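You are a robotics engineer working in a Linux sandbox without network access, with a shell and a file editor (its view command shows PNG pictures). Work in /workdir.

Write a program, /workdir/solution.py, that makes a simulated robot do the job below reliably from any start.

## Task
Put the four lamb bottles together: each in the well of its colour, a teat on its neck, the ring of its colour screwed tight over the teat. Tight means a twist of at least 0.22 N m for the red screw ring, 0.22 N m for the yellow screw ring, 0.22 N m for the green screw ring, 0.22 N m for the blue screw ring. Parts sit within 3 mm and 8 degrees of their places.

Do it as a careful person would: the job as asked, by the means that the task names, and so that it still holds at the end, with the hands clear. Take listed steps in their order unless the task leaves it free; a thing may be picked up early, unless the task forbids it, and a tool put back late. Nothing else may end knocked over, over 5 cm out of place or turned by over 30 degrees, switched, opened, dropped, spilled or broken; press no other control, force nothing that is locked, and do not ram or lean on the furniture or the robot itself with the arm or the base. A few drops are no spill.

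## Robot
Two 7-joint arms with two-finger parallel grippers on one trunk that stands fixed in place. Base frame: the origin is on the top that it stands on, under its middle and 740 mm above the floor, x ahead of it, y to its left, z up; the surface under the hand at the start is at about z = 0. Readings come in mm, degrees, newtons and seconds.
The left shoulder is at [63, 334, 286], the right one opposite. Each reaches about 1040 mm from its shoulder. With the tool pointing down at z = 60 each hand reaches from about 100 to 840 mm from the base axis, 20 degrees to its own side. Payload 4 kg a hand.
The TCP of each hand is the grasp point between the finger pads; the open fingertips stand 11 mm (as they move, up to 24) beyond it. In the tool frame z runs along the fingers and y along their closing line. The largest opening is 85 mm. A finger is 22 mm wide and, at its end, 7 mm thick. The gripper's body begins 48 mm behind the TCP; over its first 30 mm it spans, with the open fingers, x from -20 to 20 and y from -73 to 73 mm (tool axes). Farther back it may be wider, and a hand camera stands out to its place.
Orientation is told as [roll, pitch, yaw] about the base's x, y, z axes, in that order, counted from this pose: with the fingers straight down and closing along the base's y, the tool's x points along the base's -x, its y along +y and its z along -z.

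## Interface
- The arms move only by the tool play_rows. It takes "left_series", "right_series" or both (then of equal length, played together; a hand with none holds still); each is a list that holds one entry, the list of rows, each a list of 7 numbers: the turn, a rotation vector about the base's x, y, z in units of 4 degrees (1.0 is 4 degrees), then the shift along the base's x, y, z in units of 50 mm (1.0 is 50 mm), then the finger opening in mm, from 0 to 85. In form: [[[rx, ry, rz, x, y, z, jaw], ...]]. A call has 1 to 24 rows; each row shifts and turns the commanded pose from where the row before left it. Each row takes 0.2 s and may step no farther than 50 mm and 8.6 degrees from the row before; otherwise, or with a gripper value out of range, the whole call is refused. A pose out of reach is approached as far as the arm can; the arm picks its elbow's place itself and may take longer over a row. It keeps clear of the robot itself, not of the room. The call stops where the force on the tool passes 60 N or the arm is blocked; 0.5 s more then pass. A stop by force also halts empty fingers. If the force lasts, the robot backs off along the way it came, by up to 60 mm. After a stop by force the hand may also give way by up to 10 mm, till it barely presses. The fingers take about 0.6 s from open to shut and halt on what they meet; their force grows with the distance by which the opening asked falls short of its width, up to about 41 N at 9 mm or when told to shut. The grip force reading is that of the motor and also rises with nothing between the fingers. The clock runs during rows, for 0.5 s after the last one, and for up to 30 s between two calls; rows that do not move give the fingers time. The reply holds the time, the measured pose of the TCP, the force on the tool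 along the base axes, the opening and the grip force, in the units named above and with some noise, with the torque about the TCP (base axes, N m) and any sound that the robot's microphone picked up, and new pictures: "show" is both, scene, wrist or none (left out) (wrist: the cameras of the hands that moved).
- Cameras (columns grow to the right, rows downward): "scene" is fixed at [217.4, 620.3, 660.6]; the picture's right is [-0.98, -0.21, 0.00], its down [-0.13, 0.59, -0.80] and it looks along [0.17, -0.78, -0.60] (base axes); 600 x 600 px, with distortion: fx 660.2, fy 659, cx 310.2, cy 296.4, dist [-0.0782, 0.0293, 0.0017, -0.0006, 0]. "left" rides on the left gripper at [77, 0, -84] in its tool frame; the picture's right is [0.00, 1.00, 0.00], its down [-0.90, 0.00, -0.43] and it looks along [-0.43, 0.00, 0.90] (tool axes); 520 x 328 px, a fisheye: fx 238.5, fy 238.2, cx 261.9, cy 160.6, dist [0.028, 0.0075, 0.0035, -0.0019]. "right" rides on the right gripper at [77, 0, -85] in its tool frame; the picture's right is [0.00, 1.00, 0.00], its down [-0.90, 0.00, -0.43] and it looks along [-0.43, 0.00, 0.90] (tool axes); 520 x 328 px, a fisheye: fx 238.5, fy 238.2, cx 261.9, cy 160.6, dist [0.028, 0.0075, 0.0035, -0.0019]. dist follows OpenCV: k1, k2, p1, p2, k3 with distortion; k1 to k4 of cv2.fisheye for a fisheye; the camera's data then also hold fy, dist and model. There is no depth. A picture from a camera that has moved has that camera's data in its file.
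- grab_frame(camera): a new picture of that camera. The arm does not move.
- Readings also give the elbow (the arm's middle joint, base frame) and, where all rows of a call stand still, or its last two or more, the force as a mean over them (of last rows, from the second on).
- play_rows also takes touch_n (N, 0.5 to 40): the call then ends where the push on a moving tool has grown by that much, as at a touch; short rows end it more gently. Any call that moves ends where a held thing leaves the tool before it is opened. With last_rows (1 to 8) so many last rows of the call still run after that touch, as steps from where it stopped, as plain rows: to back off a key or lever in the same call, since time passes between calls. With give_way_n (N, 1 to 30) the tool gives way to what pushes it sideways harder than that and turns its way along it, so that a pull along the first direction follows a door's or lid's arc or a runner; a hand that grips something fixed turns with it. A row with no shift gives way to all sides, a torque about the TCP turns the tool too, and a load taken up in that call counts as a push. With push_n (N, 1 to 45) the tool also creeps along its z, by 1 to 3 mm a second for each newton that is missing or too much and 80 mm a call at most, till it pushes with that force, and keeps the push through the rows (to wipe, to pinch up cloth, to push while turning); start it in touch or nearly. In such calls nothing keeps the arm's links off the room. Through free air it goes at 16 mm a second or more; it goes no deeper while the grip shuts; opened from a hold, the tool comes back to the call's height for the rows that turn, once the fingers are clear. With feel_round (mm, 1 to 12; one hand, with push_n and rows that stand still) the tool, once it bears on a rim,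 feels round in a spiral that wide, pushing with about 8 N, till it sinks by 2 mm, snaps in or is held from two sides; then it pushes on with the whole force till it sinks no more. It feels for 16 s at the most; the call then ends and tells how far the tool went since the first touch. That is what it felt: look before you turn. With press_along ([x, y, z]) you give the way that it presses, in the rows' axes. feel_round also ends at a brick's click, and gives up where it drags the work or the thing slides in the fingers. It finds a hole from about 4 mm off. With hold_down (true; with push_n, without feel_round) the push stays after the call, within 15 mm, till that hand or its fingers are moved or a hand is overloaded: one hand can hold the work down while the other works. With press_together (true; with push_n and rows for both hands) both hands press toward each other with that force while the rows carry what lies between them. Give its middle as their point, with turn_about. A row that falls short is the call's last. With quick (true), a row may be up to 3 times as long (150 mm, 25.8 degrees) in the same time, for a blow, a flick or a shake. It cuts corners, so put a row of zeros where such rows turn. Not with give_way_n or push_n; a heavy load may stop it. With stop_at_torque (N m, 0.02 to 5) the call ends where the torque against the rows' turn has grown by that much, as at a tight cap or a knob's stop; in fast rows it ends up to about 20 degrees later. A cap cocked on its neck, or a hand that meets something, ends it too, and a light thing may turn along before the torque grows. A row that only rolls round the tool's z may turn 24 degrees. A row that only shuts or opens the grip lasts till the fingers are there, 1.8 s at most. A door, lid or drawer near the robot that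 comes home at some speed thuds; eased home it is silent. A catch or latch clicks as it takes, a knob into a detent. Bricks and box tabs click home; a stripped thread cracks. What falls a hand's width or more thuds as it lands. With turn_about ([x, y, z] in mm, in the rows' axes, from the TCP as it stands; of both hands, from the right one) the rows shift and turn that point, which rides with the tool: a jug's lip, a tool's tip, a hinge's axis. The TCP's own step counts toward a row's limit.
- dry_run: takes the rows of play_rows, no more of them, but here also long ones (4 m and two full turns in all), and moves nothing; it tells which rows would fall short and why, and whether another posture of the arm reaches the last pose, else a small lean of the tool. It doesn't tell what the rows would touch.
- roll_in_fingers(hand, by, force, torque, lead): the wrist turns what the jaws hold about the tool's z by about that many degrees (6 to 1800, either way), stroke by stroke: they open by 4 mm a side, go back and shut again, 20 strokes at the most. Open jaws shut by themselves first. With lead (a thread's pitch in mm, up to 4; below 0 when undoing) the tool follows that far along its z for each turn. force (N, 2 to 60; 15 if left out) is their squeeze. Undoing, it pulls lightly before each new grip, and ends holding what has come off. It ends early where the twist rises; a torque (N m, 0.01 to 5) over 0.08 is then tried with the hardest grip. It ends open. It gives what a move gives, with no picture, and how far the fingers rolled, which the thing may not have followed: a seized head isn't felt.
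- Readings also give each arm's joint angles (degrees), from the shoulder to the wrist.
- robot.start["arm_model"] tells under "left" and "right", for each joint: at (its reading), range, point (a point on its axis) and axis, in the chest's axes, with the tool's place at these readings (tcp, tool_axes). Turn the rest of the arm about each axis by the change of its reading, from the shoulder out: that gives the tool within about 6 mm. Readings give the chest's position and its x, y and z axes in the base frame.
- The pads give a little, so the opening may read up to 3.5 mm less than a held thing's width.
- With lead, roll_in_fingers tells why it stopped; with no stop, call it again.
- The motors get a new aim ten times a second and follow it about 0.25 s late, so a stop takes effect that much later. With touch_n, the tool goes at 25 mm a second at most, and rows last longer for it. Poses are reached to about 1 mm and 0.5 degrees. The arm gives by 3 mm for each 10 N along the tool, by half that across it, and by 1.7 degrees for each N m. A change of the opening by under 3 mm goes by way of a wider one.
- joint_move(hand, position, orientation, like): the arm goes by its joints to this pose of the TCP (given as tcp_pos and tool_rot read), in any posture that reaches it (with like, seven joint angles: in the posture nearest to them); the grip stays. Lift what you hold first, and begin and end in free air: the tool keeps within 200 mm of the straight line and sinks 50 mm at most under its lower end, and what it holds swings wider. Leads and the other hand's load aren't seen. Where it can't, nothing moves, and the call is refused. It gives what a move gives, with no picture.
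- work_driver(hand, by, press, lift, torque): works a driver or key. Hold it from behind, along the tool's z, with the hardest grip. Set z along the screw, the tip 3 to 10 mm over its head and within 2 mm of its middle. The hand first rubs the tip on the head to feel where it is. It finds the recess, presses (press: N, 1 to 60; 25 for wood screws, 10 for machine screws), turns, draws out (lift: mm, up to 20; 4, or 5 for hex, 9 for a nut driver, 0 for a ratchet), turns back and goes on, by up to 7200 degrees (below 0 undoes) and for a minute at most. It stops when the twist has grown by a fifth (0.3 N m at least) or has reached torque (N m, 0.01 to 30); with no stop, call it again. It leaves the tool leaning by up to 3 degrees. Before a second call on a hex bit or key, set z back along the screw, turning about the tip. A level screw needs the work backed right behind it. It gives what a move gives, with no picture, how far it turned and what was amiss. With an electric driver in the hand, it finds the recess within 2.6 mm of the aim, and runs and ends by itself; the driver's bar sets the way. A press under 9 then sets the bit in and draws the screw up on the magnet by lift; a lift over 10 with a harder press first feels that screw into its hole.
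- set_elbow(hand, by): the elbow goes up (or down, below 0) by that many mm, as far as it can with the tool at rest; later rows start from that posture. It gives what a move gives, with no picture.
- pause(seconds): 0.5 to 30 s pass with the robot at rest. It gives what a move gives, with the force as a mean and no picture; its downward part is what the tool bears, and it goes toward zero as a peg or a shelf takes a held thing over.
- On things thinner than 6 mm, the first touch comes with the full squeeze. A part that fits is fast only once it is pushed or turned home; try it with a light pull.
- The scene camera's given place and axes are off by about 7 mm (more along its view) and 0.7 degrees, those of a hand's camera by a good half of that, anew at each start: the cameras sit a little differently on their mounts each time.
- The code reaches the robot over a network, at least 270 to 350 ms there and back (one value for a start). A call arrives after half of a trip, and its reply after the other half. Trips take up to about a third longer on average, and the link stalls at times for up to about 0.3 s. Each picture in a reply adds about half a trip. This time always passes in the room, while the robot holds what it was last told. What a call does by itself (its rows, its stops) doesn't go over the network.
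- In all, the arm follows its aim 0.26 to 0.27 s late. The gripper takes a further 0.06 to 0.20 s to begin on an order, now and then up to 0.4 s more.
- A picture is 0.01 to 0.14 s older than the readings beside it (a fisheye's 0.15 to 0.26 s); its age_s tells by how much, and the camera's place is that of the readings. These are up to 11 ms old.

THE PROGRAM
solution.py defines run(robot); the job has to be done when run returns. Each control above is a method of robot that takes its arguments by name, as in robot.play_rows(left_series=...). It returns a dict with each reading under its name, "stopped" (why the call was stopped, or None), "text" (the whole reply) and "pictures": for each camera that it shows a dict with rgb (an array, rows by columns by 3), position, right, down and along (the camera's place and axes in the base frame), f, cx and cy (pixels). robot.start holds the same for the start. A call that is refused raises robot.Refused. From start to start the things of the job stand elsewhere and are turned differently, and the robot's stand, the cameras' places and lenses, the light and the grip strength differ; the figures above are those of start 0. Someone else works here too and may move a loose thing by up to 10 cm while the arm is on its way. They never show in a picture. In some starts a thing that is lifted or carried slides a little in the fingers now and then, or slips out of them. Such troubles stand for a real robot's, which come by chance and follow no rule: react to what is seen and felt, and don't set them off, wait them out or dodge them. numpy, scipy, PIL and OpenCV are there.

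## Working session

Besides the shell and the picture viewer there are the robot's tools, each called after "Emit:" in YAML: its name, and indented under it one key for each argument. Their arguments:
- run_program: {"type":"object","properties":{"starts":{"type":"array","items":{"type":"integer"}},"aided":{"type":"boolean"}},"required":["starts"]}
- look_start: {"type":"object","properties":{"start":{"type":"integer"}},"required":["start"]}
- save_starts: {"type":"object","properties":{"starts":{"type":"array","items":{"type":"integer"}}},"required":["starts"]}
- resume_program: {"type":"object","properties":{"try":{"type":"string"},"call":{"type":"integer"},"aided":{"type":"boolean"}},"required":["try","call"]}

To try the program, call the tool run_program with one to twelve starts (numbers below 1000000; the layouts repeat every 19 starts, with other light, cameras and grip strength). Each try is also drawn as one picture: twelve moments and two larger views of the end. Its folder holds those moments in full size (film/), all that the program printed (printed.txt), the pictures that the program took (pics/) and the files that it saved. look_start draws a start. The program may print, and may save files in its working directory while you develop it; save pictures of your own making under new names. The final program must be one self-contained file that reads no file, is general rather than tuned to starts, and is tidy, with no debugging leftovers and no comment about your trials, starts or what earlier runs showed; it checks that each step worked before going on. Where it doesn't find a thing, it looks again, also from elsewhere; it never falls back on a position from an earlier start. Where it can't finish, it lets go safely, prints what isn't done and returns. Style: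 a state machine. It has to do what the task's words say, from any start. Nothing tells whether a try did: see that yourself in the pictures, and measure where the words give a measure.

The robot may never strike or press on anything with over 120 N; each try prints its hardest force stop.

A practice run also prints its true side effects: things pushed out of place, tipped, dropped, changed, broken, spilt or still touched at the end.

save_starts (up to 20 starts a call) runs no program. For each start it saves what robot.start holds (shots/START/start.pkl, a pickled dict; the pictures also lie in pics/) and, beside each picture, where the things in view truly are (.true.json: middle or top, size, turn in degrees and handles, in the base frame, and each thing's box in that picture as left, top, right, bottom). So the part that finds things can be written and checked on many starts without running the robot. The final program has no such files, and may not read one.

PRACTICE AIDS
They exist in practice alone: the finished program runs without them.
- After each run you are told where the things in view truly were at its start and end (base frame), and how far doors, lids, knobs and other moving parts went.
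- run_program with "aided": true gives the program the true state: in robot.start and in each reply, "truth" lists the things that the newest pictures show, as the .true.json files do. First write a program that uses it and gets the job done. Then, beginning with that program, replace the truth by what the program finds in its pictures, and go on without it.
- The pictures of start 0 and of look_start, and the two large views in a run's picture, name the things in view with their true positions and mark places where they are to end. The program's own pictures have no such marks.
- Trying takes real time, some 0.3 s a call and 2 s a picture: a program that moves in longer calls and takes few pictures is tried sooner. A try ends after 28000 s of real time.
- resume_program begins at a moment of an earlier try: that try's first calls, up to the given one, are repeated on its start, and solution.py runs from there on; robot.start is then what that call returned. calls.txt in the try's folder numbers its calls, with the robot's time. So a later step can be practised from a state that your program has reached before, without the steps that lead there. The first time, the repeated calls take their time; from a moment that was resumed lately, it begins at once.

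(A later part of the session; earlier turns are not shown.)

```bash
cd /workdir && cat src/30_rack.py src/50_arm.py
```

```text
# ---------------------------------------------------------------------------------------------
# The rack: found by the eight painted marks beside its wells, which also calibrate the cameras
# ---------------------------------------------------------------------------------------------

def well_x(colour):
    return (COLOURS.index(colour) - 1.5) * WELL_PITCH


def mark_middles(colour):
    return np.array([[well_x(colour), side * MARK_OFFSET, RACK_TOP] for side in (-1, 1)])


def mark_outline(colour):
    """Points on the borders of a colour's two marks, with the ways along and out of the border."""
    border = [((along, side), (0, side)) for side in (-1, 1) for along in (-0.75, -0.25, 0.25, 0.75)]
    border += [((side, across), (side, 0)) for side in (-1, 1) for across in (-0.4, 0.0, 0.4)]
    places, outward = np.pad(np.array(border, float), ((0, 0), (0, 0), (0, 1))).transpose(1, 0, 2)
    points = np.concatenate([middle + places * [*MARK_HALF, 0] for middle in mark_middles(colour)])
    outward = np.tile(outward, (2, 1))
    return points, np.cross(outward, [0, 0, 1]), outward


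def match_marks(view, rack, reach):
    """The marks' border points that have an edge near them: points, edges, normals, offsets."""
    matches = []
    for colour in COLOURS:
        points, along, outward = mark_outline(colour)
        pixels, beside, outside = (view.project(moved(rack, points + step)) for step in (0, along, outward))
        normals = unit((beside - pixels)[:, ::-1] * [1, -1])
        normals *= np.sign(((outside - pixels) * normals).sum(axis=1, keepdims=True))
        found, offsets = view.find_edges(colour, pixels, normals, reach)
        matches.append([values[found] for values in (points, pixels + offsets[:, None] * normals, normals, offsets)])
    return [np.concatenate(values) for values in zip(*matches)]


def marks_seen(view, rack):
    """The share of all the marks' borders that the view shows just where they should be."""
    return float((abs(match_marks(view, rack, 2.0)[3]) < 1.0).sum() / (len(COLOURS) * len(mark_outline(RED)[0])))


def fit_marks(views, rack, rack_freedom, camera_freedom, reaches=(7.0, 5.0, 3.0, 2.0)):
    """Adjusts the rack's pose and the error of the views' one camera till the marks fit; returns the pose."""
    camera = views[0].camera
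    first_error = camera.error

    def placed(values):
        camera.error = first_error + values[6:]
        return rack @ nudge(values[:6])

    def matched(values, reach):
        return [match_marks(view, placed(values), reach)[:3] for view in views]

    return fit_edges(views, placed, matched, np.r_[rack_freedom, camera_freedom], reaches)


def rack_guesses(view):
    """Rack poses that would put two of its marks on two coloured patches of the view."""
    patches = [(colour, view.on_level(middle, RACK_TOP)) for colour in COLOURS
               for middle, _ in view.blobs(colour)]
    for (first_colour, first), (second_colour, second) in itertools.combinations(patches, 2):
        if second_colour - first_colour < 2:
            continue
        for first_mark, second_mark in itertools.product(mark_middles(first_colour), mark_middles(second_colour)):
            if abs(length(second - first) / length(second_mark - first_mark) - 1) < 0.08:
                yaw = heading(second - first) - heading(second_mark - first_mark)
                yield flat_pose(*(first + second)[:2] / 2, yaw) @ shift(*-(first_mark + second_mark)[:2] / 2)


def find_rack(view):
    """The rack's likeliest pose in one view and the share of its marks that bear it out."""
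    def likeness(rack):
        score = 0.0
        for colour in COLOURS:
            points, _, outward = mark_outline(colour)
            inside, outside = (view.class_at(view.project(moved(rack, points + step * outward))) for step in (-5, 6))
            score += np.mean((inside == colour) & (outside == WOOD))
        return score

    guesses = sorted(rack_guesses(view), key=likeness)[-3:]
    fits = [fit_marks([view], guess, [10, 10, 10, 0.5, 0.5, 5], FIXED) for guess in guesses]
    return max(((flat_pose(*rack[:2, 3], heading(rack[:, 0])), marks_seen(view, rack)) for rack in fits),
               key=lambda fit: fit[1], default=(None, 0.0))
# ---------------------------------------------------------------------------------------------
# The arms: their build, and how they are driven
# ---------------------------------------------------------------------------------------------

UPPER_ARM, FOREARM, WRIST_TO_TCP, ELBOW_OFFSET = 420.8, 314.4, 309.5, 12.4
LINK_RADIUS = 47.0
PAD_HALF_WIDTH = 11.0
JOINT_LOW = np.array([-170.0, -120.0, -170.0, 10.0, -160.0, 3.0, -160.0])
JOINT_HIGH = np.array([170.0, 120.0, 170.0, 143.5, 160.0, 112.0, 160.0])
CAMERA_IN_TOOL = np.array([77.0, 0.0, -84.0])
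WIDE_OPEN = 85.0
ROW_TURN, ROW_SHIFT, ROWS_A_CALL = 4.0, 50.0, 24


class Setback(Exception):
    """A step did not go as planned."""


def fingertip_reach(opening):
    """How far the fingertips stand beyond the TCP."""
    return float(np.sqrt(57.15 ** 2 - (opening / 2 - 5.3) ** 2) - 32.7)


def hand_spheres(opening):
    """Spheres (x, y, z and radius, in the tool's frame) that stand for the hand and its camera."""
    tip, half = fingertip_reach(opening), opening / 2
    finger = np.array([(x, half + 3.5, tip - 4.5, 4.5) for x in (-7, 0, 7)]
                      + [(x, half + 6.5, tip - back, 7.5) for x in (-5, 5) for back in (14, 28)]
                      + [(0, half + 12, tip - 52, 20), (0, 36 + half / 3, -70, 24), (48, 24, -163, 26)])
    body = [(0, 0, -85, 37), (0, 0, -120, 44), (0, 0, -170, 46), (0, 0, -220, 46), (0, 0, -270, 48),
            (88, 0, -105, 29), (55, 0, -135, 22)]
    return np.r_[finger, finger * [1, -1, 1, 1], body]


def tool_pose(yaw, lean):
    """The tool at the origin: pointing down, leant about its closing line, and turned about the vertical."""
    return turn(z=yaw) @ turn(y=180 + lean)


def yaw_of(pose):
    return heading(pose[:, 1]) - 90


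def lean_of(pose):
    return float(np.degrees(np.arctan2(pose[2, 0], -pose[2, 2])))


def raised(poses, by):
    poses = np.array(poses)
    poses[..., 2, 3] += by
    return poses


def straight_steps(start, end, stride):
    way = np.r_[end[:3, 3] - start[:3, 3], turn_between(start, end)]
    count = int(max(length(way[:3]) / stride, length(way[3:]) / 6.0)) + 1
    return [way / count] * count


def screwed(pose, centre, angle):
    """The pose turned clockwise round a vertical axis, and sunk with the thread."""
    return shift(*centre) @ shift(z=-THREAD_PITCH * angle / 360) @ turn(z=-angle) @ shift(*-centre) @ pose


def screwing_steps(start, centre, angle):
    """A tool that only rolls about its own axis may take longer steps than one that leans."""
    count = int(abs(angle) / (22.0 if abs(lean_of(start)) < 3 else 8.0)) + 1
    path = [screwed(start, centre, turned)[:3, 3] for turned in np.linspace(0, angle, count + 1)]
    return [np.r_[step, 0, 0, -angle / count] for step in np.diff(path, axis=0)]


class Link:
    """The connection to the robot, with its latest readings."""

    def __init__(self, robot):
        self.robot = robot
        self.readings = dict(robot.start)

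    def call(self, control, **arguments):
        try:
            reply = getattr(self.robot, control)(**arguments)
        except self.robot.Refused as refusal:
            raise Setback(f"{control} was refused: {refusal}") from refusal
        self.readings.update(reply)
        return reply

    def view(self, camera):
        return View(self.call("grab_frame", camera=camera.name)["pictures"][camera.name], camera)


class Arm:
    def __init__(self, link, hand):
        self.link, self.hand, self.camera = link, hand, Camera(hand)
        self.side = side = 1.0 if hand == "left" else -1.0
        self.joint_signs = np.array([-side, 1, side, 1, side, 1, side])
        column, shoulder = link.readings["arm_model"][hand]["point"][:2]
        self.shoulder = np.add(link.readings["chest position"], [*column[:2], shoulder[2]])
        self.jaw = min(self.opening, WIDE_OPEN)
        self.load = None        # the part in the hand, with its pose in the tool's frame

    def _reading(self, name):
        return np.array(self.link.readings[f"{self.hand}_{name}"], float)

    @property
    def pose(self):
        pose = shift(*self._reading("tcp_pos"))
        pose[:3, :3] = Rotation.from_euler("xyz", self._reading("tool_rot"), degrees=True).as_matrix()
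        return pose @ turn(y=180)

    @property
    def joints(self):
        return self._reading("joint angles")

    @property
    def opening(self):
        return float(self._reading("opening"))

    @property
    def holds_load(self):
        return self.opening > 5.0

    @property
    def carried(self):
        """The load, with its pose in the base frame."""
        return self.load.at(self.pose @ self.load.pose)

    def twist_about(self, centre):
        """The torque about a vertical axis with which the work resists being screwed down."""
        lever = (self.pose[:3, 3] - centre) / 1000
        return float((self._reading("moment") + np.cross(lever, self._reading("force")))[2])

    def forward(self, joints):
        """The elbows, the wrists and the tool's poses for rows of joint angles."""
        angles = np.atleast_2d(joints) * self.joint_signs
        upper = Rotation.from_euler("ZY", angles[:, :2], degrees=True)
        fore = upper * Rotation.from_euler("ZY", angles[:, 2:4], degrees=True)
        tool = fore * Rotation.from_euler("ZYZ", angles[:, 4:] + [0, 0, 180], degrees=True)
        elbows = self.shoulder + upper.apply([0, self.side * ELBOW_OFFSET, UPPER_ARM])
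        wrists = elbows + fore.apply([0, -self.side * ELBOW_OFFSET, FOREARM])
        poses = np.tile(np.eye(4), (len(angles), 1, 1))
        poses[:, :3, :3], poses[:, :3, 3] = tool.as_matrix(), wrists + tool.apply([0, 0, WRIST_TO_TCP])
        return elbows, wrists, poses

    def postures(self, poses):
        """The joint angles for a stack of tool poses, with the elbow up, and which of them are in range."""
        x, y, z = (poses[:, :3, 3] - WRIST_TO_TCP * poses[:, :3, 2] - self.shoulder).T
        cosine = (x ** 2 + y ** 2 + z ** 2 - UPPER_ARM ** 2 - FOREARM ** 2) / (2 * UPPER_ARM * FOREARM)
        bend, swing = np.arccos(cosine.clip(-1, 1)), np.arctan2(y, x)
        lift = np.arctan2(np.hypot(x, y), z) - np.arctan2(FOREARM * np.sin(bend), UPPER_ARM + FOREARM * np.cos(bend))
        fore = Rotation.from_euler("ZY", np.c_[swing, lift + bend]).as_matrix()
        wrist = fore.swapaxes(1, 2) @ poses[:, :3, :3]
        joints = np.degrees(np.c_[swing, lift, 0 * swing, bend, np.arctan2(wrist[:, 1, 2], wrist[:, 0, 2]),
                                  np.arccos(wrist[:, 2, 2].clip(-1, 1)), np.arctan2(-wrist[:, 2, 1], wrist[:, 2, 0])])
        joints *= self.joint_signs
        return joints, np.all((joints > JOINT_LOW) & (joints < JOINT_HIGH), axis=1)

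    def move_joints(self, joints):
        pose = self.forward(joints)[2][0]
        orientation = Rotation.from_matrix((pose @ turn(y=180))[:3, :3]).as_euler("xyz", degrees=True)
        reply = self.link.call("joint_move", hand=self.hand, position=pose[:3, 3].tolist(),
                               orientation=orientation.tolist(), like=joints.tolist())
        self._check_arrival(pose, reply["stopped"])

    def play(self, steps, jaw=None, **options):
        """Plays steps (a shift and a rotation vector each); returns why they were stopped, or None."""
        self.jaw = self.jaw if jaw is None else float(jaw)
        rows = [[*(step[3:] / ROW_TURN).tolist(), *(step[:3] / ROW_SHIFT).tolist(), self.jaw]
                for step in np.array(steps, float)]
        for first in range(0, len(rows), ROWS_A_CALL):
            series = {f"{self.hand}_series": [rows[first:first + ROWS_A_CALL]]}
            stopped = self.link.call("play_rows", **series, **options)["stopped"]
            if stopped:
                return stopped
        return None

    def move_straight(self, pose):
        self._check_arrival(pose, self.play(straight_steps(self.pose, pose, 22.0)))

    def lower_to(self, pose, force, stride):
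        """Moves over a pose and then down to it, or till something is touched; returns whether it was."""
        over = raised(pose, self.pose[2, 3] - pose[2, 3])
        steps = straight_steps(self.pose, over, 5.0) + straight_steps(over, pose, stride)
        return self.play(steps, touch_n=force) is not None

    def set_jaw(self, opening):
        self.play([STILL] * 2, jaw=opening)

    def _check_arrival(self, pose, stopped):
        if stopped or apart(self.pose, pose) > 9 or length(turn_between(self.pose, pose)) > 3:
            raise Setback(f"the {self.hand} hand fell short: {stopped or 'out of reach'}")
```

```bash
cd /workdir && cat src/60_plan.py
```

```text
# ---------------------------------------------------------------------------------------------
# Planning: which hand, in which pose, by which way
# ---------------------------------------------------------------------------------------------

YAWS = np.arange(0.0, 360.0, 15.0)
LEANS = (0.0, 12.0, -12.0, 22.0, -22.0, 30.0, -30.0, 38.0, -38.0, 46.0, -46.0)
MOST_LEAN = 80
JOINT_SPEED, STOP_TIME = 20.0, 1.5
LEAN_COST, HOLD_COST = 0.4, 12.0
ROBOT_MARGIN = 12.0
HOVER_GAP = 14.0
SCREW_HOLD = RING.upright_holds[0]
SCREW_GRIP_HEIGHT = 129.0       # of the fingertips
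LONGEST_STROKE = 150.0

CAMERA_POLE = [Solid(shift(z=22), (50, 50, 22), 50, 5.0), Solid(shift(z=66), (32, 32, 22), 32, 5.0),
               Solid(shift(-17, 0, 96), (88, 26, 10), 0, 8.0), rod((5, 0, 100), (-165, 0, 900), 24, ROBOT_MARGIN)]


@dataclass
class Option:
    """A pose for a hand to work in, the one above it from which it gets there, and a cost in seconds."""
    arm: Arm
    pose: np.ndarray
    hover: np.ndarray
    joints: np.ndarray
    cost: float
    hold: Hold = None


def cheapest(options):
    return min(options, key=lambda option: option.cost, default=None)


def travel_time(first_joints, second_joints):
    return abs(first_joints - second_joints).max(axis=-1) / JOINT_SPEED


def quickest_way(postures, room_between, least_room):
    """The postures that lead from the first one to the second, each leg with enough room; or None."""
    queue, reached = [(0.0, 0.0, (0,))], set()
    while queue:
        _, time, way = heapq.heappop(queue)
        if way[-1] in reached or len(way) > 1 and room_between(*postures[list(way[-2:])]) < least_room:
            continue
        if way[-1] == 1:
            return postures[list(way[1:])]
        reached.add(way[-1])
        for index, posture in enumerate(postures):
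            then = time + STOP_TIME + travel_time(postures[way[-1]], posture)
            heapq.heappush(queue, (then + travel_time(posture, postures[1]), then, (*way, index)))
    return None


def gripping_pose(part, hold, yaw, lean):
    """The tool's pose for gripping a part, with the fingertips above the bench and the part's wide foot."""
    reach = fingertip_reach(hold.width)
    tips = [(x, 0, reach) for x in (-PAD_HALF_WIDTH, PAD_HALF_WIDTH)]
    pose = shift(*moved(part.pose, [0, 0, hold.height])) @ tool_pose(yaw, lean) @ shift(z=hold.inset - reach)
    lowest = moved(inverse(part.pose) @ pose, tips)[:, 2].min()
    pose = shift(*max(hold.lowest - lowest, 0) * part.pose[:3, 2]) @ pose
    return raised(pose, max(max(part.bottom, 0) + 2.0 - moved(pose, tips)[:, 2].min(), 0))


def gripping_yaws(part, hold):
    """The yaws in which the fingers close as a hold wants it, and square to a bottle's flat sides."""
    if part.tipped:
        return heading(part.pose[:, 2]) + 90.0 * hold.endwise + np.array([0.0, 180.0])
    return heading(part.pose[:, 0]) + np.arange(0.0, 360.0, 90.0) if part.kind is BOTTLE else YAWS


def in_hand(part, hold, pose):
    """The part in the frame of the tool that has gripped it; the pads centre it and set it square."""
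    local = inverse(pose) @ part.pose
    if not hold.endwise:
        local = shift(local[0, 3], 0, local[2, 3]) @ turn(y=heading([local[2, 2], local[0, 2]]))
    return Part(part.kind, part.colour, local, hold=hold)


def load_in_view(load, tool, view):
    """The load as the hand's camera shows it, for it may have slid down; a tiny change counts as none."""
    expected = load.at(tool @ load.pose)
    slides = np.arange(0.0, load.kind.height / 4 + 10, 5.0)
    fits = [expected.at(raised(expected.pose, -slide)).fitted([view], [0, 0, 4, 0, 0, 0]) for slide in slides]
    seen = best_fit(fits, max(POSSIBLE, expected.drawn(view).quality() + 0.03))
    return load.at(inverse(tool) @ seen.pose) if seen and apart(seen.pose, expected.pose) > 1.5 else load


def placing_pose(load, point, yaw):
    """The tool's pose that stands its load on a point."""
    return shift(*point) @ turn(z=yaw) @ inverse(load.pose)


def load_spheres(load):
    spheres = []
    for half, corner, low, high in load.kind.blocks:
        radius = min(half, (high - low) / 2, 13.0)
        across = (half - radius) * (1.0 if corner < half else 0.71)
        heights = np.linspace(low + radius, high - radius, int((high - low) / radius / 1.5) + 1)
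        middles = np.unique(grid((-across, across), (-across, across), heights), axis=0)
        spheres += [(*middle, radius + 2.0) for middle in moved(load.pose, middles)]
    return np.array(spheres)


def tool_spheres(opening, load=None):
    return hand_spheres(opening) if load is None else np.r_[hand_spheres(opening), load_spheres(load)]


def undersides(poses, spheres):
    return (moved(poses, spheres[:, :3])[..., 2] - spheres[:, 3]).min(axis=-1)


class Planner:
    def __init__(self, workplace, arms):
        self.workplace, self.arms = workplace, arms
        self.workers = list(arms)   # those that can reach the rack
        self.rest_postures = {arm: arm.joints for arm in arms}
        self.failures = []          # options that led to a setback

    def other(self, arm):
        return self.arms[1 - self.arms.index(arm)]

    @staticmethod
    def links(arm, joints):
        elbow, wrist, pose = (values[0] for values in arm.forward(joints))
        solids = [Solid(pose @ shift(30, 0, -85), (85, 75, 110), 40, ROBOT_MARGIN)]
        for start, end in ((arm.shoulder, elbow), (elbow, wrist), (wrist, moved(pose, [0, 0, -150]))):
            overhang = unit(end - start) * LINK_RADIUS
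            solids.append(rod(start - overhang, end + overhang, LINK_RADIUS + 8, ROBOT_MARGIN))
        return solids

    def stand_solids(self):
        return CAMERA_POLE + [rod(arm.shoulder * [1, 1, 0], arm.shoulder + [0, 0, 45], LINK_RADIUS, ROBOT_MARGIN)
                              for arm in self.arms]

    def robot_solids(self, arm):
        """The robot as one arm meets it, with the other arm at rest."""
        return self.stand_solids() + self.links(self.other(arm), self.rest_postures[self.other(arm)])

    def clearances(self, arm, joints, spheres, ignored=()):
        """For each posture, the least room between the arm and the things round it."""
        elbows, wrists, poses = arm.forward(joints)
        links = np.concatenate([np.linspace(elbows, wrists, 6, axis=1),
                                np.linspace(elbows, arm.shoulder, 7, axis=1)[:, 1:4]], axis=1)
        middles = np.concatenate([moved(poses, spheres[:, :3]), links], axis=1)
        radii = np.r_[spheres[:, 3], np.full(links.shape[1], LINK_RADIUS + 8)]
        solids = self.robot_solids(arm) + self.workplace.fixtures() + self.workplace.part_solids(ignored)
        room = [(solid.distance(middles) - radii).min(axis=1) - solid.margin for solid in solids]
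        bulky = radii > 10
        return np.min(room + [(middles[:, bulky, 2] - radii[bulky]).min(axis=1)], axis=0)

    def options(self, arm, poses, opening, hover_level, ignored=(), load=None):
        """Those of the poses that the arm can come down to from a level, each with its cost."""
        poses, carried = np.array(poses), tool_spheres(opening, load)
        rise = np.maximum(hover_level - undersides(poses, carried), 0.0)
        (low, low_fits), (half, half_fits), (high, high_fits) = (arm.postures(raised(poses, share * rise))
                                                                 for share in (0.0, 0.5, 1.0))
        chosen = np.flatnonzero(low_fits & half_fits & high_fits & (abs(high - low).max(axis=1) < 50))
        if not len(chosen):
            return []
        poses, rise, low, half, high = (values[chosen] for values in (poses, rise, low, half, high))
        room = self.clearances(arm, high, carried, ignored)
        if rise.any():
            room = np.min([room] + [self.clearances(arm, joints, hand_spheres(opening), ignored)
                                    for joints in (low, half)], axis=0)
        spare = np.min([low - JOINT_LOW, JOINT_HIGH - low, high - JOINT_LOW, JOINT_HIGH - high], axis=(0, 2))
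        lean = np.degrees(np.arccos(np.clip(-poses[:, 2, 2], -1, 1)))
        costs = LEAN_COST * np.maximum(lean, 2 * lean - 45)
        costs += 30 * (1 - room.clip(max=20) / 20) ** 2 + 8 * (1 - spare.clip(max=12) / 12) ** 2
        for failure in self.failures:
            if failure.arm is arm:
                alike = np.einsum("nij,ij->n", poses[:, :3, :3], failure.pose[:3, :3]) > 2.8
                costs += 40 * (alike & (length(poses[:, :3, 3] - failure.pose[:3, 3]) < 40))
        return [Option(arm, pose, raised(pose, by), joints, cost)
                for pose, by, joints, cost, free in zip(poses, rise, high, costs, room > 0) if free]

    def from_here(self, options):
        """The options, with the time that it takes to get to them added to their costs."""
        postures = {arm: arm.joints for arm in self.arms}
        for option in options:
            other = self.other(option.arm)
            option.cost += (travel_time(postures[option.arm], option.joints)
                            + travel_time(postures[other], self.rest_postures[other]))
        return options

    def picks(self, arm, part, hold, lean, ignored=()):
        poses = [gripping_pose(part, hold, yaw, lean) for yaw in gripping_yaws(part, hold)]
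        level = max(self.workplace.loose_top(), part.top, STACK_TOP * (part.bottom > RACK_TOP / 2)) + HOVER_GAP
        options = self.from_here(self.options(arm, poses, hold.opening, level, [part, *ignored]))
        return [replace(option, hold=hold) for option in options]

    def seatings(self, arm, load, well):
        seated = self.workplace.in_place(load.kind, well)
        poses = [placing_pose(load, seated.pose[:3, 3], yaw) for yaw in gripping_yaws(seated, load.hold)]
        level = (seated.top if load.kind is BOTTLE else STACK_TOP) + HOVER_GAP
        return self.options(arm, poses, load.hold.width + JAW_GAP, level, self.workplace.stack(well), load)

    def free_spots(self, part):
        """A few open spots of the bench near a part, from which it could be taken to its place."""
        workplace = self.workplace
        spots = workplace.bench_spots(50.0, 90.0)
        solids = workplace.fixtures() + workplace.part_solids([part]) + self.stand_solids()
        room = np.min([solid.distance(spots) for solid in solids], axis=0)
        spots = spots[room > 65][np.argsort((length(spots - part.middle) - 4 * room.clip(max=130))[room > 65])]
        chosen = []
        for spot in spots * [1, 1, 0]:
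            if len(chosen) < 5 and all(length(spot - other) > 140 for other in chosen):
                if self.transfers(part.at(shift(*spot)), [part]):
                    chosen.append(spot)
        return chosen

    def settings_down(self, arm, load, tilt, spots, ignored=()):
        """The poses that rest the load on one of the spots, with its axis at a tilt."""
        def miss(lean):
            return abs(tilt_of(tool_pose(0, lean) @ load.pose) - tilt) + abs(lean) / 90

        lean = min(range(-MOST_LEAN, MOST_LEAN + 1), key=miss)
        if miss(lean) > 5 or not spots:
            return []
        resting = load.at(tool_pose(0, lean) @ load.pose)
        tool = shift(*-resting.middle[:2], -resting.bottom) @ tool_pose(0, lean)
        poses = [flat_pose(*spot[:2], yaw) @ tool for spot in spots for yaw in YAWS]
        level = self.workplace.loose_top() + HOVER_GAP
        return self.options(arm, poses, load.hold.width + JAW_GAP, level, ignored, load)

    def transfers(self, part, ignored=()):
        """The picks after which the same hand can put the part in its place."""
        def seatings(arm, load):
            return [seating for well in self.workplace.wells_for(part) for seating in self.seatings(arm, load, well)]

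        return self._picks_for(part, seatings, ignored) if part.standing else []

    def relays(self, part):
        """The picks after which the part can be set down in the open, as nearly upright as can be."""
        spots = self.free_spots(part)
        for tilt in part.kind.resting_tilts:
            picks = self._picks_for(part, partial(self.settings_down, tilt=tilt, spots=spots, ignored=[part]))
            if picks:
                return picks
        return []

    def _picks_for(self, part, placings, ignored=()):
        """The picks that have one of the placings to follow them, each at the cost of both."""
        options = []
        for (rank, hold), lean, arm in itertools.product(enumerate(part.holds()), LEANS, self.workers):
            if options and HOLD_COST * rank + 2 * LEAN_COST * abs(lean) * part.standing > cheapest(options).cost:
                continue
            following = None
            for pick in self.picks(arm, part, hold, lean, ignored):
                if following is None or part.tipped:
                    following = placings(arm, in_hand(part, hold, pick.pose))
                if following:
                    pick.cost += HOLD_COST * rank + min(placing.cost + travel_time(pick.joints, placing.joints)
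                                                        for placing in following)
                    options.append(pick)
        return options

    def stroke(self, ring, well):
        """The middle of the longest stroke by which a hand can turn a seated ring, and that stroke's angle."""
        step, strokes = YAWS[1], []
        grip = ring.at(shift(*ring.pose[:2, 3], SCREW_GRIP_HEIGHT - SCREW_HOLD.lowest))
        for arm, lean in itertools.product(self.workers, LEANS[:5]):
            options = self.from_here(self.options(
                arm, [gripping_pose(grip, SCREW_HOLD, yaw, lean) for yaw in YAWS], SCREW_HOLD.opening,
                STACK_TOP + HOVER_GAP, self.workplace.stack(well)))
            options.sort(key=lambda option: option.joints[6])
            linked = [length(turn_between(first.pose, second.pose)) < 1.5 * step
                      and abs(first.joints - second.joints).max() < 3 * step
                      for first, second in zip(options, options[1:])]
            for middle, half in itertools.product(range(len(options)), range(2, int(LONGEST_STROKE / step / 2) + 1)):
                if half <= middle < len(options) - half and all(linked[middle - half:middle + half]):
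                    angle = 2 * half * step
                    cost = max(option.cost for option in options[middle - half:middle + half + 1]) + 4000 / angle
                    strokes.append((cost, options[middle], angle))
        return min(strokes, key=lambda stroke: stroke[0], default=(0, None, 0))[1:]

    def viewpoints(self, arms, point, ranges, floor):
        """Poses above a floor from which a hand's camera has a clear view of a point."""
        ahead, options = unit(np.array([-0.2, 0.0, 1.0])), []
        poses = np.array([shift(*point) @ tool_pose(yaw, lean) @ shift(*-(CAMERA_IN_TOOL + distance * ahead))
                          for yaw, lean, distance in grid(YAWS, (0, 15, -15, 30, -30, 45, -45), ranges)])
        poses = poses[undersides(poses, hand_spheres(WIDE_OPEN)) > floor]
        for arm in arms if len(poses) else ():
            solids = self.robot_solids(arm) + self.workplace.fixtures() + self.workplace.part_solids()
            blinds = [solid for solid in solids if solid.distance(point) > 5]
            clear = in_sight(moved(poses, [CAMERA_IN_TOOL])[:, 0], point, blinds)
            options += self.options(arm, poses[clear], WIDE_OPEN, 0.0) if clear.any() else []
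        return self.from_here(options)

    def choose_rest_postures(self):
        """Each idle arm waits folded up, high above the bench and turned away from the other one."""
        for arm in self.arms:
            poses = [shift(*arm.shoulder[:2]) @ turn(z=arm.side * swing) @ shift(260, 0, CLUTTER_TOP + 70)
                     @ tool_pose(180 + roll, 0) for swing in range(-30, 76, 15) for roll in (0, 90, -90)]
            options = self.options(arm, poses, WIDE_OPEN, 0.0)
            for option in options:
                option.cost += abs(option.joints[6]) / 100 - arm.side * option.pose[1, 3] / 30
            if options:
                self.rest_postures[arm] = cheapest(options).joints

    def headroom(self, arm, level):
        """How far the hand can go straight up on its way to clear a level."""
        spheres = tool_spheres(arm.opening, arm.load)
        rises = np.linspace(0, max(level - undersides(arm.pose, spheres), 0), 9)
        joints, fit = arm.postures(np.array([raised(arm.pose, rise) for rise in rises]))
        room = self.clearances(arm, joints, hand_spheres(arm.opening))
        return float(rises[fit & (room >= min(room[0], 0))].max(initial=0.0))

    def route(self, arm, goal, floor):
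        """The postures by which the arm gets to a goal, clear of everything and above a floor."""
        spheres, ends = tool_spheres(arm.opening, arm.load), np.array([arm.joints, goal])
        end_poses = arm.forward(ends)[2]
        floor = min(floor, undersides(end_poses, spheres).min() - 3.0)

        def room_between(first, second):
            joints = np.linspace(first, second, int(abs(first - second).max() / 4) + 12)
            poses = arm.forward(joints)[2]
            path = poses[:, :3, 3]
            plain = (length(path - np.linspace(path[0], path[-1], len(path))).max() < 160
                     and path[:, 2].min() > path[[0, -1], 2].min() - 35 and undersides(poses, spheres).min() > floor)
            return self.clearances(arm, joints, spheres).min() if plain else -np.inf

        direct = np.linspace(*ends, 5)
        lifted = [np.minimum(direct - [0, by, 0, 0, 0, -by, 0], JOINT_HIGH) for by in (7, 16, 28)]
        folded = direct * [1, 0, 0, 0, 0, 0, 1] + [0, 0, 0, 100, 0, 80, 0]
        room_at_ends = self.clearances(arm, ends, spheres).min() - 1.0
        for room, aside in ((12.0, [0]), (0.0, [0, -70, 70])):
            nearby, fit = arm.postures(np.array([shift(*by) @ pose for pose in end_poses
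                                                 for by in grid(aside, aside, (15, 45, 90, 150, 230))]))
            way = quickest_way(np.concatenate([ends, nearby[fit], *lifted, folded]), room_between,
                               min(room, room_at_ends))
            if way is not None:
                return way
        raise Setback(f"there is no free way for the {arm.hand} arm")
```

```bash
cd /workdir && cat src/70_job.py
```

```text
# ---------------------------------------------------------------------------------------------
# The job
# ---------------------------------------------------------------------------------------------

SNUG_TWIST = 0.1
TIGHT_TWIST = 0.3               # leaves a reserve over the 0.22 that the task asks for
TIGHTENING_STEP = 1.5
MOST_TURNS = 7
MOST_SETBACKS = 30
SEATING_TRIALS = ((0, 0), (0, 0), (2, 0), (-2, 0), (0, 1.5), (0, -1.5), (4, 0), (-4, 0))


class Job:
    """A state machine: each state is a method that does one step, checks it and returns the next state.

    A state that meets trouble raises a Setback, which leads to the state recover.
    """

    def __init__(self, robot):
        self.link = Link(robot)
        self.arms = [Arm(self.link, hand) for hand in HANDS]
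        self.scene_camera = Camera("scene")
        self.workplace = Workplace()
        self.planner = Planner(self.workplace, self.arms)
        self.first_views = []
        self.setbacks = 0
        self.fallback = self.locate_rack    # the state to go on from after a setback
        self.arm = self.arms[0]     # the arm at work,
        self.option = None          # the pose that it is working in,
        self.part = None            # the part that it is after,
        self.well = None            # and the well that this goes to
        self.trials = iter(())
        self.stroke = 0.0

    def run(self):
        state = self.raise_hands
        while state is not None:
            try:
                state = state()
            except Setback as setback:
                self.note_setback(setback)
                state = self.recover
            if self.setbacks > MOST_SETBACKS and state not in (self.finish, None):
                state = self.give_up

    def note_setback(self, trouble):
        print(f"Setback: {trouble}.")
        self.setbacks += 1

    # States: getting to know the workplace

    def raise_hands(self):
        for arm in self.arms:
            missing = CLUTTER_TOP + 10 - undersides(arm.pose, hand_spheres(arm.opening))
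            if missing > 0:
                arm.move_straight(raised(arm.pose, missing))
            self.planner.rest_postures[arm] = arm.joints
        return self.locate_rack

    def locate_rack(self):
        """Looks from above where the cameras hint that the rack is, and else all round."""
        views = [self.link.view(camera) for camera in (self.scene_camera, *(arm.camera for arm in self.arms))]
        self.first_views = views[1:]
        hints = [rack for rack, seen in sorted(map(find_rack, views), key=lambda found: -found[1]) if seen > 0.2]
        if hints:
            self.workplace.rack = hints[0]
            self.planner.choose_rest_postures()
        for point in [*(rack[:3, 3] for rack in hints), *grid((300, 550, 100), (0, -300, 300, -550, 550), [0])]:
            option = cheapest(option for arm in self.arms for option in
                              self.planner.viewpoints(arm, point + [0, 0, RACK_TOP + 5], (380, 440), CLUTTER_TOP))
            if option is not None:
                self.travel(option, CLUTTER_TOP, WIDE_OPEN)
                self.first_views.append(self.link.view(self.arm.camera))
                rack, seen = find_rack(self.first_views[-1])
                if seen > 0.55:
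                    self.workplace.rack = rack
                    self.workplace.leaflets = find_leaflets(self.first_views, rack)
                    self.planner.choose_rest_postures()
                    return self.calibrate
        self.workplace.rack = None
        raise Setback("the rack is not to be seen")

    def calibrate(self):
        """Learns how a hand's camera sits on its mount, by looking at the rack in several turns of the wrist."""
        self.fallback = self.calibrate
        workplace, other = self.workplace, self.planner.other(self.arm)
        arm, other = (other, self.arm) if self.arm.camera.calibrated else (self.arm, other)
        views = [view for view in self.first_views[-1:] if view.camera is arm.camera]
        while len(views) < 3:
            options = [option for along in (0, -100, 100) for option in self.planner.viewpoints(
                arm, moved(workplace.rack, [along, 0, RACK_TOP + 5]), (220, 280, 380), BOTTLE.height + 30)]
            for option in options:
                turns = [abs(wrapped(heading(option.pose[:, 1]) - heading(view.pose[:, 0]))) for view in views]
                wanted_height = 330.0 if not views else 180.0
                option.cost += (abs(option.pose[2, 3] - wanted_height) / 10 - min([*turns, 100.0]) / 3
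                                + length(moved(option.pose, CAMERA_IN_TOOL) - workplace.rack[:3, 3]) / 40)
            if not options:
                raise Setback(f"the {arm.hand} hand cannot look at the rack")
            self.travel(cheapest(options), BOTTLE.height + 25, WIDE_OPEN)
            views.append(self.link.view(arm.camera))
            self.first_views.append(views[-1])
        rack_freedom = [0.2, 0.2, 0, 0, 0, 0.1] if other.camera.calibrated else [8, 8, 0, 0, 0, 2]
        rack = fit_marks(views, workplace.rack, rack_freedom, [5, 5, 5, 0.5, 0.5, 0.5], (14, 10, 7, 5, 3, 2, 2))
        if sorted(marks_seen(view, rack) for view in views)[1] < 0.3:
            arm.camera.error = np.zeros(6)
            raise Setback(f"the {arm.hand} camera's views of the rack do not agree")
        arm.camera.calibrated = True
        if other.camera.calibrated:
            return self.survey
        workplace.rack = rack
        return self.calibrate

    def survey(self):
        self.fallback = self.choose
        self.workplace.leaflets = find_leaflets(self.first_views, self.workplace.rack)
        self.workplace.start_search(self.workplace.rack[:3, 3])
        for view in reversed(self.first_views):
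            self.workplace.take_in(view, self.planner.stand_solids())
        return self.choose

    def choose(self):
        """Settles on the next step: first the bottles, then the teats, then the rings."""
        workplace = self.workplace
        for self.well in COLOURS:
            if (RING, self.well) in workplace.seated and self.well not in workplace.tight:
                return self.reach_for_ring
        for kind in KINDS:
            if workplace.lacks(kind) and len(workplace.unsearched):
                return self.search
            parts = [part for part in workplace.loose if part.kind is kind and workplace.wells_for(part)]
            for plan in (self.planner.transfers, self.planner.relays):
                picks = [(pick, part) for part in parts for pick in plan(part)]
                if picks:
                    self.option, self.part = min(picks, key=lambda pick: pick[0].cost)
                    return self.approach
        return self.inspect

    def search(self):
        """Looks at the next patch of the bench that no view has covered."""
        workplace = self.workplace
        spot, workplace.unsearched = workplace.unsearched[0], workplace.unsearched[1:]
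        floor = workplace.loose_top() + 60
        option = cheapest(option for arm in self.arms for option in self.planner.viewpoints(arm, spot, (380, 460), floor))
        if option is not None:
            self.travel(option, floor, WIDE_OPEN)
            self.look()
        return self.choose

    # States: moving a part

    def approach(self):
        """Goes over the part and looks again, for it may have been moved meanwhile."""
        workplace, expected = self.workplace, self.part
        self.travel(self.option, workplace.loose_top() + 10, expected.hold.opening)
        view = self.look()
        workplace.loose = [part for part in workplace.loose if part is not expected]
        for self.part in workplace.loose:
            if (self.part.view is view and self.part.name == expected.name
                    and length(self.part.middle - expected.middle) < 20):
                picks = self.planner.picks(self.arm, self.part, lean_of(self.option.pose))
                self.option = min(picks, key=lambda pick: travel_time(pick.joints, self.arm.joints), default=None)
                as_planned = (picks and length(turn_between(self.arm.pose, self.option.pose)) < 12
                              and abs(tilt_of(self.part.pose) - tilt_of(expected.pose)) < 10)
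                return self.grip if as_planned else self.choose
        workplace.start_search(expected.middle)
        self.note_setback(f"the {expected.name} is not where it was seen")
        return self.choose

    def grip(self):
        arm, part = self.arm, self.part
        if arm.lower_to(self.option.pose, force=6.0, stride=5.0):
            raise Setback(f"the fingers met something on their way to the {part.name}")
        arm.set_jaw(0.0)
        if abs(arm.opening - part.hold.width) > 4.5:
            raise Setback(f"the fingers closed to {arm.opening:.0f} mm on the {part.name}")
        gripped = best_fit([part.refitted(self.link.view(arm.camera))], POSSIBLE)
        arm.load = in_hand(gripped or part, arm.pose)
        self.workplace.loose.remove(part)
        self.lift(self.workplace.loose_top() + HOVER_GAP)
        return self.carry if part.upright else self.set_down

    def carry(self):
        arm = self.arm
        self.check_load()
        seatings = [(seating, well) for well in self.workplace.wells_for(arm.load)
                    for seating in self.planner.from_here(self.planner.seatings(arm, arm.load, well))]
        if not seatings:
            return self.set_down
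        option, self.well = min(seatings, key=lambda seating: seating[0].cost)
        self.travel(option, self.workplace.loose_top() + 10)
        self.trials = iter(SEATING_TRIALS)
        return self.seat

    def seat(self):
        """Lines the part up with its place by sight, and lowers it in by feel."""
        arm, kind = self.arm, self.arm.load.kind
        trial = next(self.trials, None)
        if trial is None:
            self.setbacks += 1
            return self.set_down
        view = self.look_at_load()
        seat = self.workplace.seat_in_view(kind, self.well, view)
        yaw = yaw_of(self.option.pose)
        if kind is BOTTLE:
            yaw += (heading(seat[:, 0]) - yaw + 45) % 90 - 45
        pose = placing_pose(arm.load, seat[:3, 3] + moved(turn(z=yaw), [*trial, 0]), yaw)
        if not arm.lower_to(raised(pose, kind.entry_height - kind.seat_height), force=4.0, stride=5.0):
            arm.lower_to(raised(pose, -3.0), force=kind.seating_force, stride=kind.seating_stride)
        self.check_load()
        if arm.pose[2, 3] - pose[2, 3] < kind.seat_slack:
            return self.release
        arm.move_straight(raised(pose, self.option.hover[2, 3] - self.option.pose[2, 3]))
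        return self.seat

    def release(self):
        part = self.let_go()
        seated = self.workplace.seated_in_view(part.kind, self.well, self.link.view(self.arm.camera))
        if seated is None:
            self.workplace.start_search(part.middle)
            raise Setback(f"the {part.name} did not stay in its place")
        self.workplace.note_seated(seated, self.well)
        return self.choose

    def set_down(self):
        """Stands the part on a free spot of the bench, to be gripped afresh."""
        arm = self.arm
        self.look_at_load()
        spots = self.planner.free_spots(arm.carried)
        option = cheapest(self.planner.from_here(self.planner.settings_down(arm, arm.load, spots)))
        if option is None:
            self.put_back()
            raise Setback("there is no spot to stand the part on")
        planned = option.pose @ arm.load.pose
        self.travel(option, self.workplace.loose_top() + 10)
        self.look_at_load()
        pose = planned @ inverse(arm.load.pose)
        if not arm.lower_to(raised(pose, 8.0), force=4.0, stride=5.0):
            arm.lower_to(raised(pose, -5.0), force=2.5, stride=1.2)
        self.workplace.start_search(self.let_go().middle)
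        self.look()
        return self.choose

    # States: screwing a ring down

    def reach_for_ring(self):
        self.part = self.workplace.seated[RING, self.well]
        option, self.stroke = self.planner.stroke(self.part, self.well)
        if option is None:
            raise Setback(f"no hand can turn the {self.part.name}")
        self.travel(option, self.workplace.loose_top() + 10, self.part.hold.opening)
        if self.arm.lower_to(option.pose, force=6.0, stride=5.0):
            raise Setback(f"the fingers met something on their way to the {self.part.name}")
        return self.run_ring_down

    def run_ring_down(self):
        """Turns the ring with a light grip, stroke by stroke, till it gets snug."""
        for _ in range(int(MOST_TURNS * 360 / self.stroke)):
            self.wind_back(self.stroke / 2)
            steps = screwing_steps(self.arm.pose, self.part.middle, self.stroke)
            if self.arm.play([STILL, *steps], jaw=self.part.hold.width - 5.5, stop_at_torque=SNUG_TWIST):
                return self.tighten
        raise Setback(f"the {self.part.name} turns without getting snug")

    def tighten(self):
        """Turns the ring bit by bit with the hardest grip, till at a standstill it bears the twist that is wanted."""
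        arm, centre = self.arm, self.part.middle
        self.wind_back(0.0)
        arm.set_jaw(0.0)
        for _ in range(int(self.stroke / 2 / TIGHTENING_STEP)):
            arm.play(screwing_steps(arm.pose, centre, TIGHTENING_STEP))
            if arm.twist_about(centre) > TIGHT_TWIST:
                return self.check_ring
        self.note_setback(f"the {self.part.name} is not tight yet")
        return self.run_ring_down

    def check_ring(self):
        self.arm.set_jaw(self.part.hold.opening)
        self.lift(STACK_TOP + HOVER_GAP)
        self.workplace.tight.add(self.well)
        ring = self.workplace.seated_in_view(RING, self.well, self.link.view(self.arm.camera))
        if ring is None:
            self.workplace.tight.discard(self.well)
            raise Setback(f"the {self.part.name} resists but is not down")
        self.workplace.note_seated(ring, self.well)
        return self.choose

    # States: trouble, and the end

    def recover(self):
        """Gets the hand clear of the work, and goes on from what it then holds."""
        arm = self.arm
        if arm.load is not None and not arm.holds_load:
            self.workplace.start_search(arm.carried.middle * [1, 1, 0])
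            arm.load = None
        elif self.option is not None:
            self.planner.failures.append(self.option)
        self.option = None
        if arm.load is None and self.part is not None and arm.jaw < self.part.hold.opening:
            arm.set_jaw(self.part.hold.opening)
        self.lift(STACK_TOP + HOVER_GAP)
        return self.fallback if arm.load is None else self.carry

    def inspect(self):
        return self.finish

    def give_up(self):
        with contextlib.suppress(Setback):
            if self.arm.load is not None:
                self.put_back()
            self.arm.set_jaw(max(self.arm.jaw, RING.upright_hold.opening))
            self.lift(STACK_TOP + HOVER_GAP)
        return self.finish

    def finish(self):
        for arm in self.arms:
            with contextlib.suppress(Setback):
                self.rest(arm)
        for well, name in COLOUR_NAMES.items():
            missing = [f"its {kind.name} is not in place" for kind in KINDS if (kind, well) not in self.workplace.seated]
            if missing or well not in self.workplace.tight:
                print(f"Not done at the {name} well: {', '.join(missing) or 'its ring is not tight'}.")
        if len(self.workplace.tight) == len(COLOURS):
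            print("All four bottles are put together.")

    # Moves and looks that the states share

    def travel(self, option, floor, opening=None):
        """Brings a hand to hover over its pose, once the other arm is out of the way."""
        self.arm, self.option = option.arm, option
        self.rest(self.planner.other(option.arm))
        if opening is not None and opening != option.arm.jaw:
            option.arm.set_jaw(opening)
        for joints in self.planner.route(option.arm, option.joints, floor):
            option.arm.move_joints(joints)

    def rest(self, arm):
        if travel_time(arm.joints, self.planner.rest_postures[arm]) > 0.4:
            for joints in self.planner.route(arm, self.planner.rest_postures[arm], CLUTTER_TOP):
                arm.move_joints(joints)

    def lift(self, level):
        """Raises the hand and its load straight up above a level, or as far toward it as there is room."""
        rise = self.planner.headroom(self.arm, level)
        if rise > 0:
            self.arm.move_straight(raised(self.arm.pose, rise))

    def look(self):
        view = self.link.view(self.arm.camera)
        self.workplace.take_in(view, self.planner.robot_solids(self.arm))
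        return view

    def check_load(self):
        if not self.arm.holds_load:
            raise Setback(f"the {self.arm.load.name} has slipped out of the fingers")

    def look_at_load(self):
        """Sees whether the part has slid in the fingers, and if so where to."""
        self.check_load()
        view = self.link.view(self.arm.camera)
        self.arm.load = load_in_view(self.arm.load, self.arm.pose, view)
        return view

    def let_go(self):
        """Opens the fingers and draws them clear; returns the part as it was left."""
        part = self.arm.carried
        self.arm.set_jaw(np.clip(self.arm.opening + 16, part.kind.upright_hold.opening, WIDE_OPEN))
        self.arm.load = None
        self.lift(max(part.heights[1], self.workplace.top_near(part.middle)) + HOVER_GAP)
        return part

    def put_back(self):
        """Lowers the part straight down onto whatever is under it."""
        self.arm.lower_to(raised(self.arm.pose, -self.arm.carried.heights[0] - 3), force=4.0, stride=4.0)
        self.workplace.start_search(self.let_go().middle)

    def wind_back(self, angle):
        """Lets go of the ring and turns to where the middle of a stroke is this angle ahead."""
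        arm, centre = self.arm, self.part.middle
        goal = screwed(self.option.pose, centre, -angle)
        turned = wrapped(yaw_of(goal) - yaw_of(arm.pose))
        steps = screwing_steps(arm.pose, centre, -turned) + straight_steps(screwed(arm.pose, centre, -turned), goal, 5.0)
        arm.play([STILL, *steps], jaw=self.part.hold.width + 10)


def run(robot):
    Job(robot).run()
```

```bash
cd /workdir && cat dev/trace.py dev/build.sh dev/ed.py dev/tr.sh dev/util.py
```

```text
# ---- development tracing (not part of the final program) ----
import pickle as _pickle, time as _time, traceback as _tb
np.set_printoptions(precision=1,suppress=True,linewidth=250)
class _Logged:
    def __init__(s,robot):
        s._r=robot; s.Refused=robot.Refused; s.start=robot.start; s.log=[('start',{},s._pack(robot.start))]; s.lines=[]; s.t0=_time.time(); s.clock=0
    def _pack(s,r):
        r=dict(r); r['pictures']={c:{**p,'rgb':cv2.imencode('.png',np.asarray(p['rgb']))[1].tobytes()} for c,p in r.get('pictures',{}).items()}; return r
    def note(s,*a): s.lines.append(' '.join(map(str,a)))
    def __getattr__(s,name):
        def f(**k):
            t=_time.time()
            try: r=getattr(s._r,name)(**k)
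            except s.Refused as e:
                s.log.append((name,k,str(e))); s.note('   REFUSED',name,e,k.get('position'),k.get('orientation')); raise
            s.log.append((name,k,s._pack(r))); s.clock=r.get('clock',s.clock)
            h=k.get('hand') or ('left' if 'left_series' in k else 'right' if 'right_series' in k else None)
            ex={a:b for a,b in r.items() if not a.startswith(('left_','right_','chest','clock','pictures','left joints allow','right joints allow','text','truth')) and b}
            if h: s.note('   %d'%(len(s.log)-1),name[:5],h[0],{a:round(b,2) for a,b in k.items() if isinstance(b,float)} or '','t',r['clock'],'rt %.1f'%(_time.time()-t),*[np.array(r[h+'_'+a]) for a in('tcp_pos','tool_rot','force')],'Mz',r[h+'_moment'][2],'o',r[h+'_opening'],r[h+'_gripper_force'],'q',np.round(r[h+'_joint angles']).astype(int),ex or '')
            else: s.note('   %d'%(len(s.log)-1),name,*k.values(),'rt %.1f'%(_time.time()-t),ex or '')
            return r
        return f
def _pp(p): return 'None' if p is None else '%s %s tilt %d q %.2f'%(p.name,p.pose[:3,3],tilt_of(p.pose),p.quality)
def _instrument(job,note):
    def wrap(name):
        f=getattr(job,name)
        def g():
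            note('STATE',name,_pp(job.part) if name in('approach','grip') else '')
            try: r=f()
            except Setback as e: note('  SETBACK',e); raise
            if name=='survey':
                note('  rack',job.workplace.rack[:2,3],heading(job.workplace.rack[:,0]),[a.camera.error.round(2).tolist() for a in job.arms],[np.r_[l[:2,3],heading(l[:,0])] for l in job.workplace.leaflets])
            if name in('survey','search','set_down'): note('  loose','; '.join(map(_pp,job.workplace.loose)),len(job.workplace.unsearched))
            if name in('grip','seat') and job.arm.load is not None: note('  load',job.arm.load.pose[:3,3],'slant %.1f'%lean_of(inverse(job.arm.load.pose)),'foot',job.arm.carried.pose[:3,3])
            if name in('release','check_ring'):
                p=job.workplace.stack(job.well)[-1]; note('  seated',_pp(p),'off',p.pose[:3,3]-job.workplace.seat(p.kind,job.well)[:3,3],'share %.2f'%p.drawn(p.view).share())
            return r
        g.__name__=name; setattr(job,name,g)
    names=list(Job.__dict__); 
    for n in names[names.index('note_setback')+1:names.index('travel')]: wrap(n)
def run(robot):
    r=_Logged(robot); job=Job(r); _instrument(job,r.note)
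    try: job.run()
    except Exception: print(_tb.format_exc()[-1500:])
    finally:
        print('sim %d s, real %d s, calls %d, setbacks %d'%(r.clock,_time.time()-r.t0,len(r.log),job.setbacks))
        open('trace.txt','w').write('\n'.join(r.lines)+'\n'); _pickle.dump(r.log,open('log.pkl','wb'))
cd /workdir; python3 - "$@" <<'P'
import glob,sys
t="\n\n".join(open(f).read() for f in sorted(glob.glob('src/*.py')))
open('dev/sol.py','w').write(t)
if sys.argv[1:]==['final']: open('solution.py','w').write(t)
elif sys.argv[1:]: open('solution.py','w').write(t+"\n\n"+"\n".join(open(f).read() for f in sys.argv[1:]))
P
S='/workdir/src/'
import glob
def path(p): return glob.glob(S+p+'*')[0] if not p.startswith('/') else p
def sub(p,a,b):
    p=path(p); t=open(p).read(); assert t.count(a)==1,(p,a,t.count(a)); open(p,'w').write(t.replace(a,b))
def between(p,a,b,new):
    p=path(p); t=open(p).read(); i=t.index(a); j=t.index(b,i+1) if b else len(t); open(p,'w').write(t[:i]+new+t[j:])
# usage: tr.sh RUN START from to [width]
f=/workdir/runs/$(printf %03d $1)_start$2/trace.txt
awk -v a=$3 -v b=$4 '/^   [0-9]+ /{n=$1} (n+0>=a && n+0<=b){print}' $f | grep -v "^   [0-9]* grab" | sed -E 's/ q \[[^]]*\]//; s/ +/ /g; s/\[ /[/g; s/ \]/]/g; s/play_ //; s/STATE //; s/ rt [0-9.]+//; s/the force on the tool changed.*got/TOUCH/; s/\((left|right) hand\)//; s/.stopped.: .stopped in//' | cut -c1-${5:-220}
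import sys,pickle,json,glob,time; sys.path.insert(0,'/workdir/dev')
from sol import *
from scipy.optimize import least_squares
from mont import mont
np.set_printoptions(precision=2,suppress=True,linewidth=200)
PAL=np.array([[90,60,90],[0,0,255],[0,255,255],[0,200,0],[255,60,0],[0,128,255],[70,100,120],[230,230,230],[0,0,0]],np.uint8)
def bgr(v): return np.ascontiguousarray(v.rgb.clip(0,255).astype(np.uint8)[...,::-1])
def loadpics(run):
    log=pickle.load(open(f'runs/{run}/log.pkl','rb')); out=[]; last=None
    for n,k,r in log:
        if 'left_tcp_pos' in r: last=r
        for c,p in r['pictures'].items():
            p=dict(p); p['cam']=c; p['read']=last; p['truth']=r.get('truth'); out.append(p)
    return out
def shot(s):
    d=pickle.load(open(f'shots/{s}/start.pkl','rb')); th={}
    for c in ['scene','left','right']:
        for t in json.load(open(f'shots/{s}/pics/000_{c}.true.json'))['things']: th[(t['name'],tuple(t['centre']))]=t
    return d,list(th.values())
def overlay(v,kind,colour,pose,size=300,text=''):
    d=Drawing(v,kind,colour,pose); pts,found,e,n,off=d.matched_outline(2.5); px=e-off[:,None]*n
    c=(d.pixels.min(0)+d.pixels.max(0))/2; w=np.ptp(d.pixels,axis=0).max()/2+10; s=size/(2*w)
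    M=np.array([[s,0,-s*(c[0]-w)],[0,s,-s*(c[1]-w)]]); im=cv2.warpAffine(bgr(v),M,(size,size),flags=cv2.INTER_CUBIC)
    im=((im/255.)**.75*255).astype(np.uint8)
    for a,b,f in zip(px,e,found):
        A=tuple(np.rint((a-c+w)*s).astype(int).tolist());B=tuple(np.rint((b-c+w)*s).astype(int).tolist())
        if f: cv2.line(im,A,B,(255,0,255),1)
        cv2.circle(im,A,1,(255,255,0) if f else (0,0,0),-1)
    cv2.putText(im,text,(2,12),0,.42,(255,255,255),1)
    return im
def rundir(n): return glob.glob('/workdir/runs/%03d_start%s'%((int(n[0]),n[1]) if isinstance(n,(tuple,list)) else (int(n),'*')))[0]
def loadlog(n):
    log=pickle.load(open(rundir(n)+'/log.pkl','rb'))
    for _,_,r in log:
        if isinstance(r,dict):
            for p in r['pictures'].values():
                if isinstance(p['rgb'],bytes): p['rgb']=cv2.imdecode(np.frombuffer(p['rgb'],np.uint8),1)
    return log
class End(Exception): pass
class Replay:
    class Refused(Exception): pass
    def __init__(s,n,upto=None): s.log=loadlog(n); s.start=s.log[0][2]; s.i=0; s.upto=upto or len(s.log)-1
    def __getattr__(s,name):
        def f(**k):
            if s.i>=s.upto or s.log[s.i+1][0]!=name: raise End((s.i,name))
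            s.i+=1; r=s.log[s.i][2]
            if isinstance(r,str): raise s.Refused(r)
            return r
        return f
def replay(n,upto=None):
    j=Job(Replay(n,upto))
    try: j.run()
    except End as e: print('replay ended',e)
    return j
```

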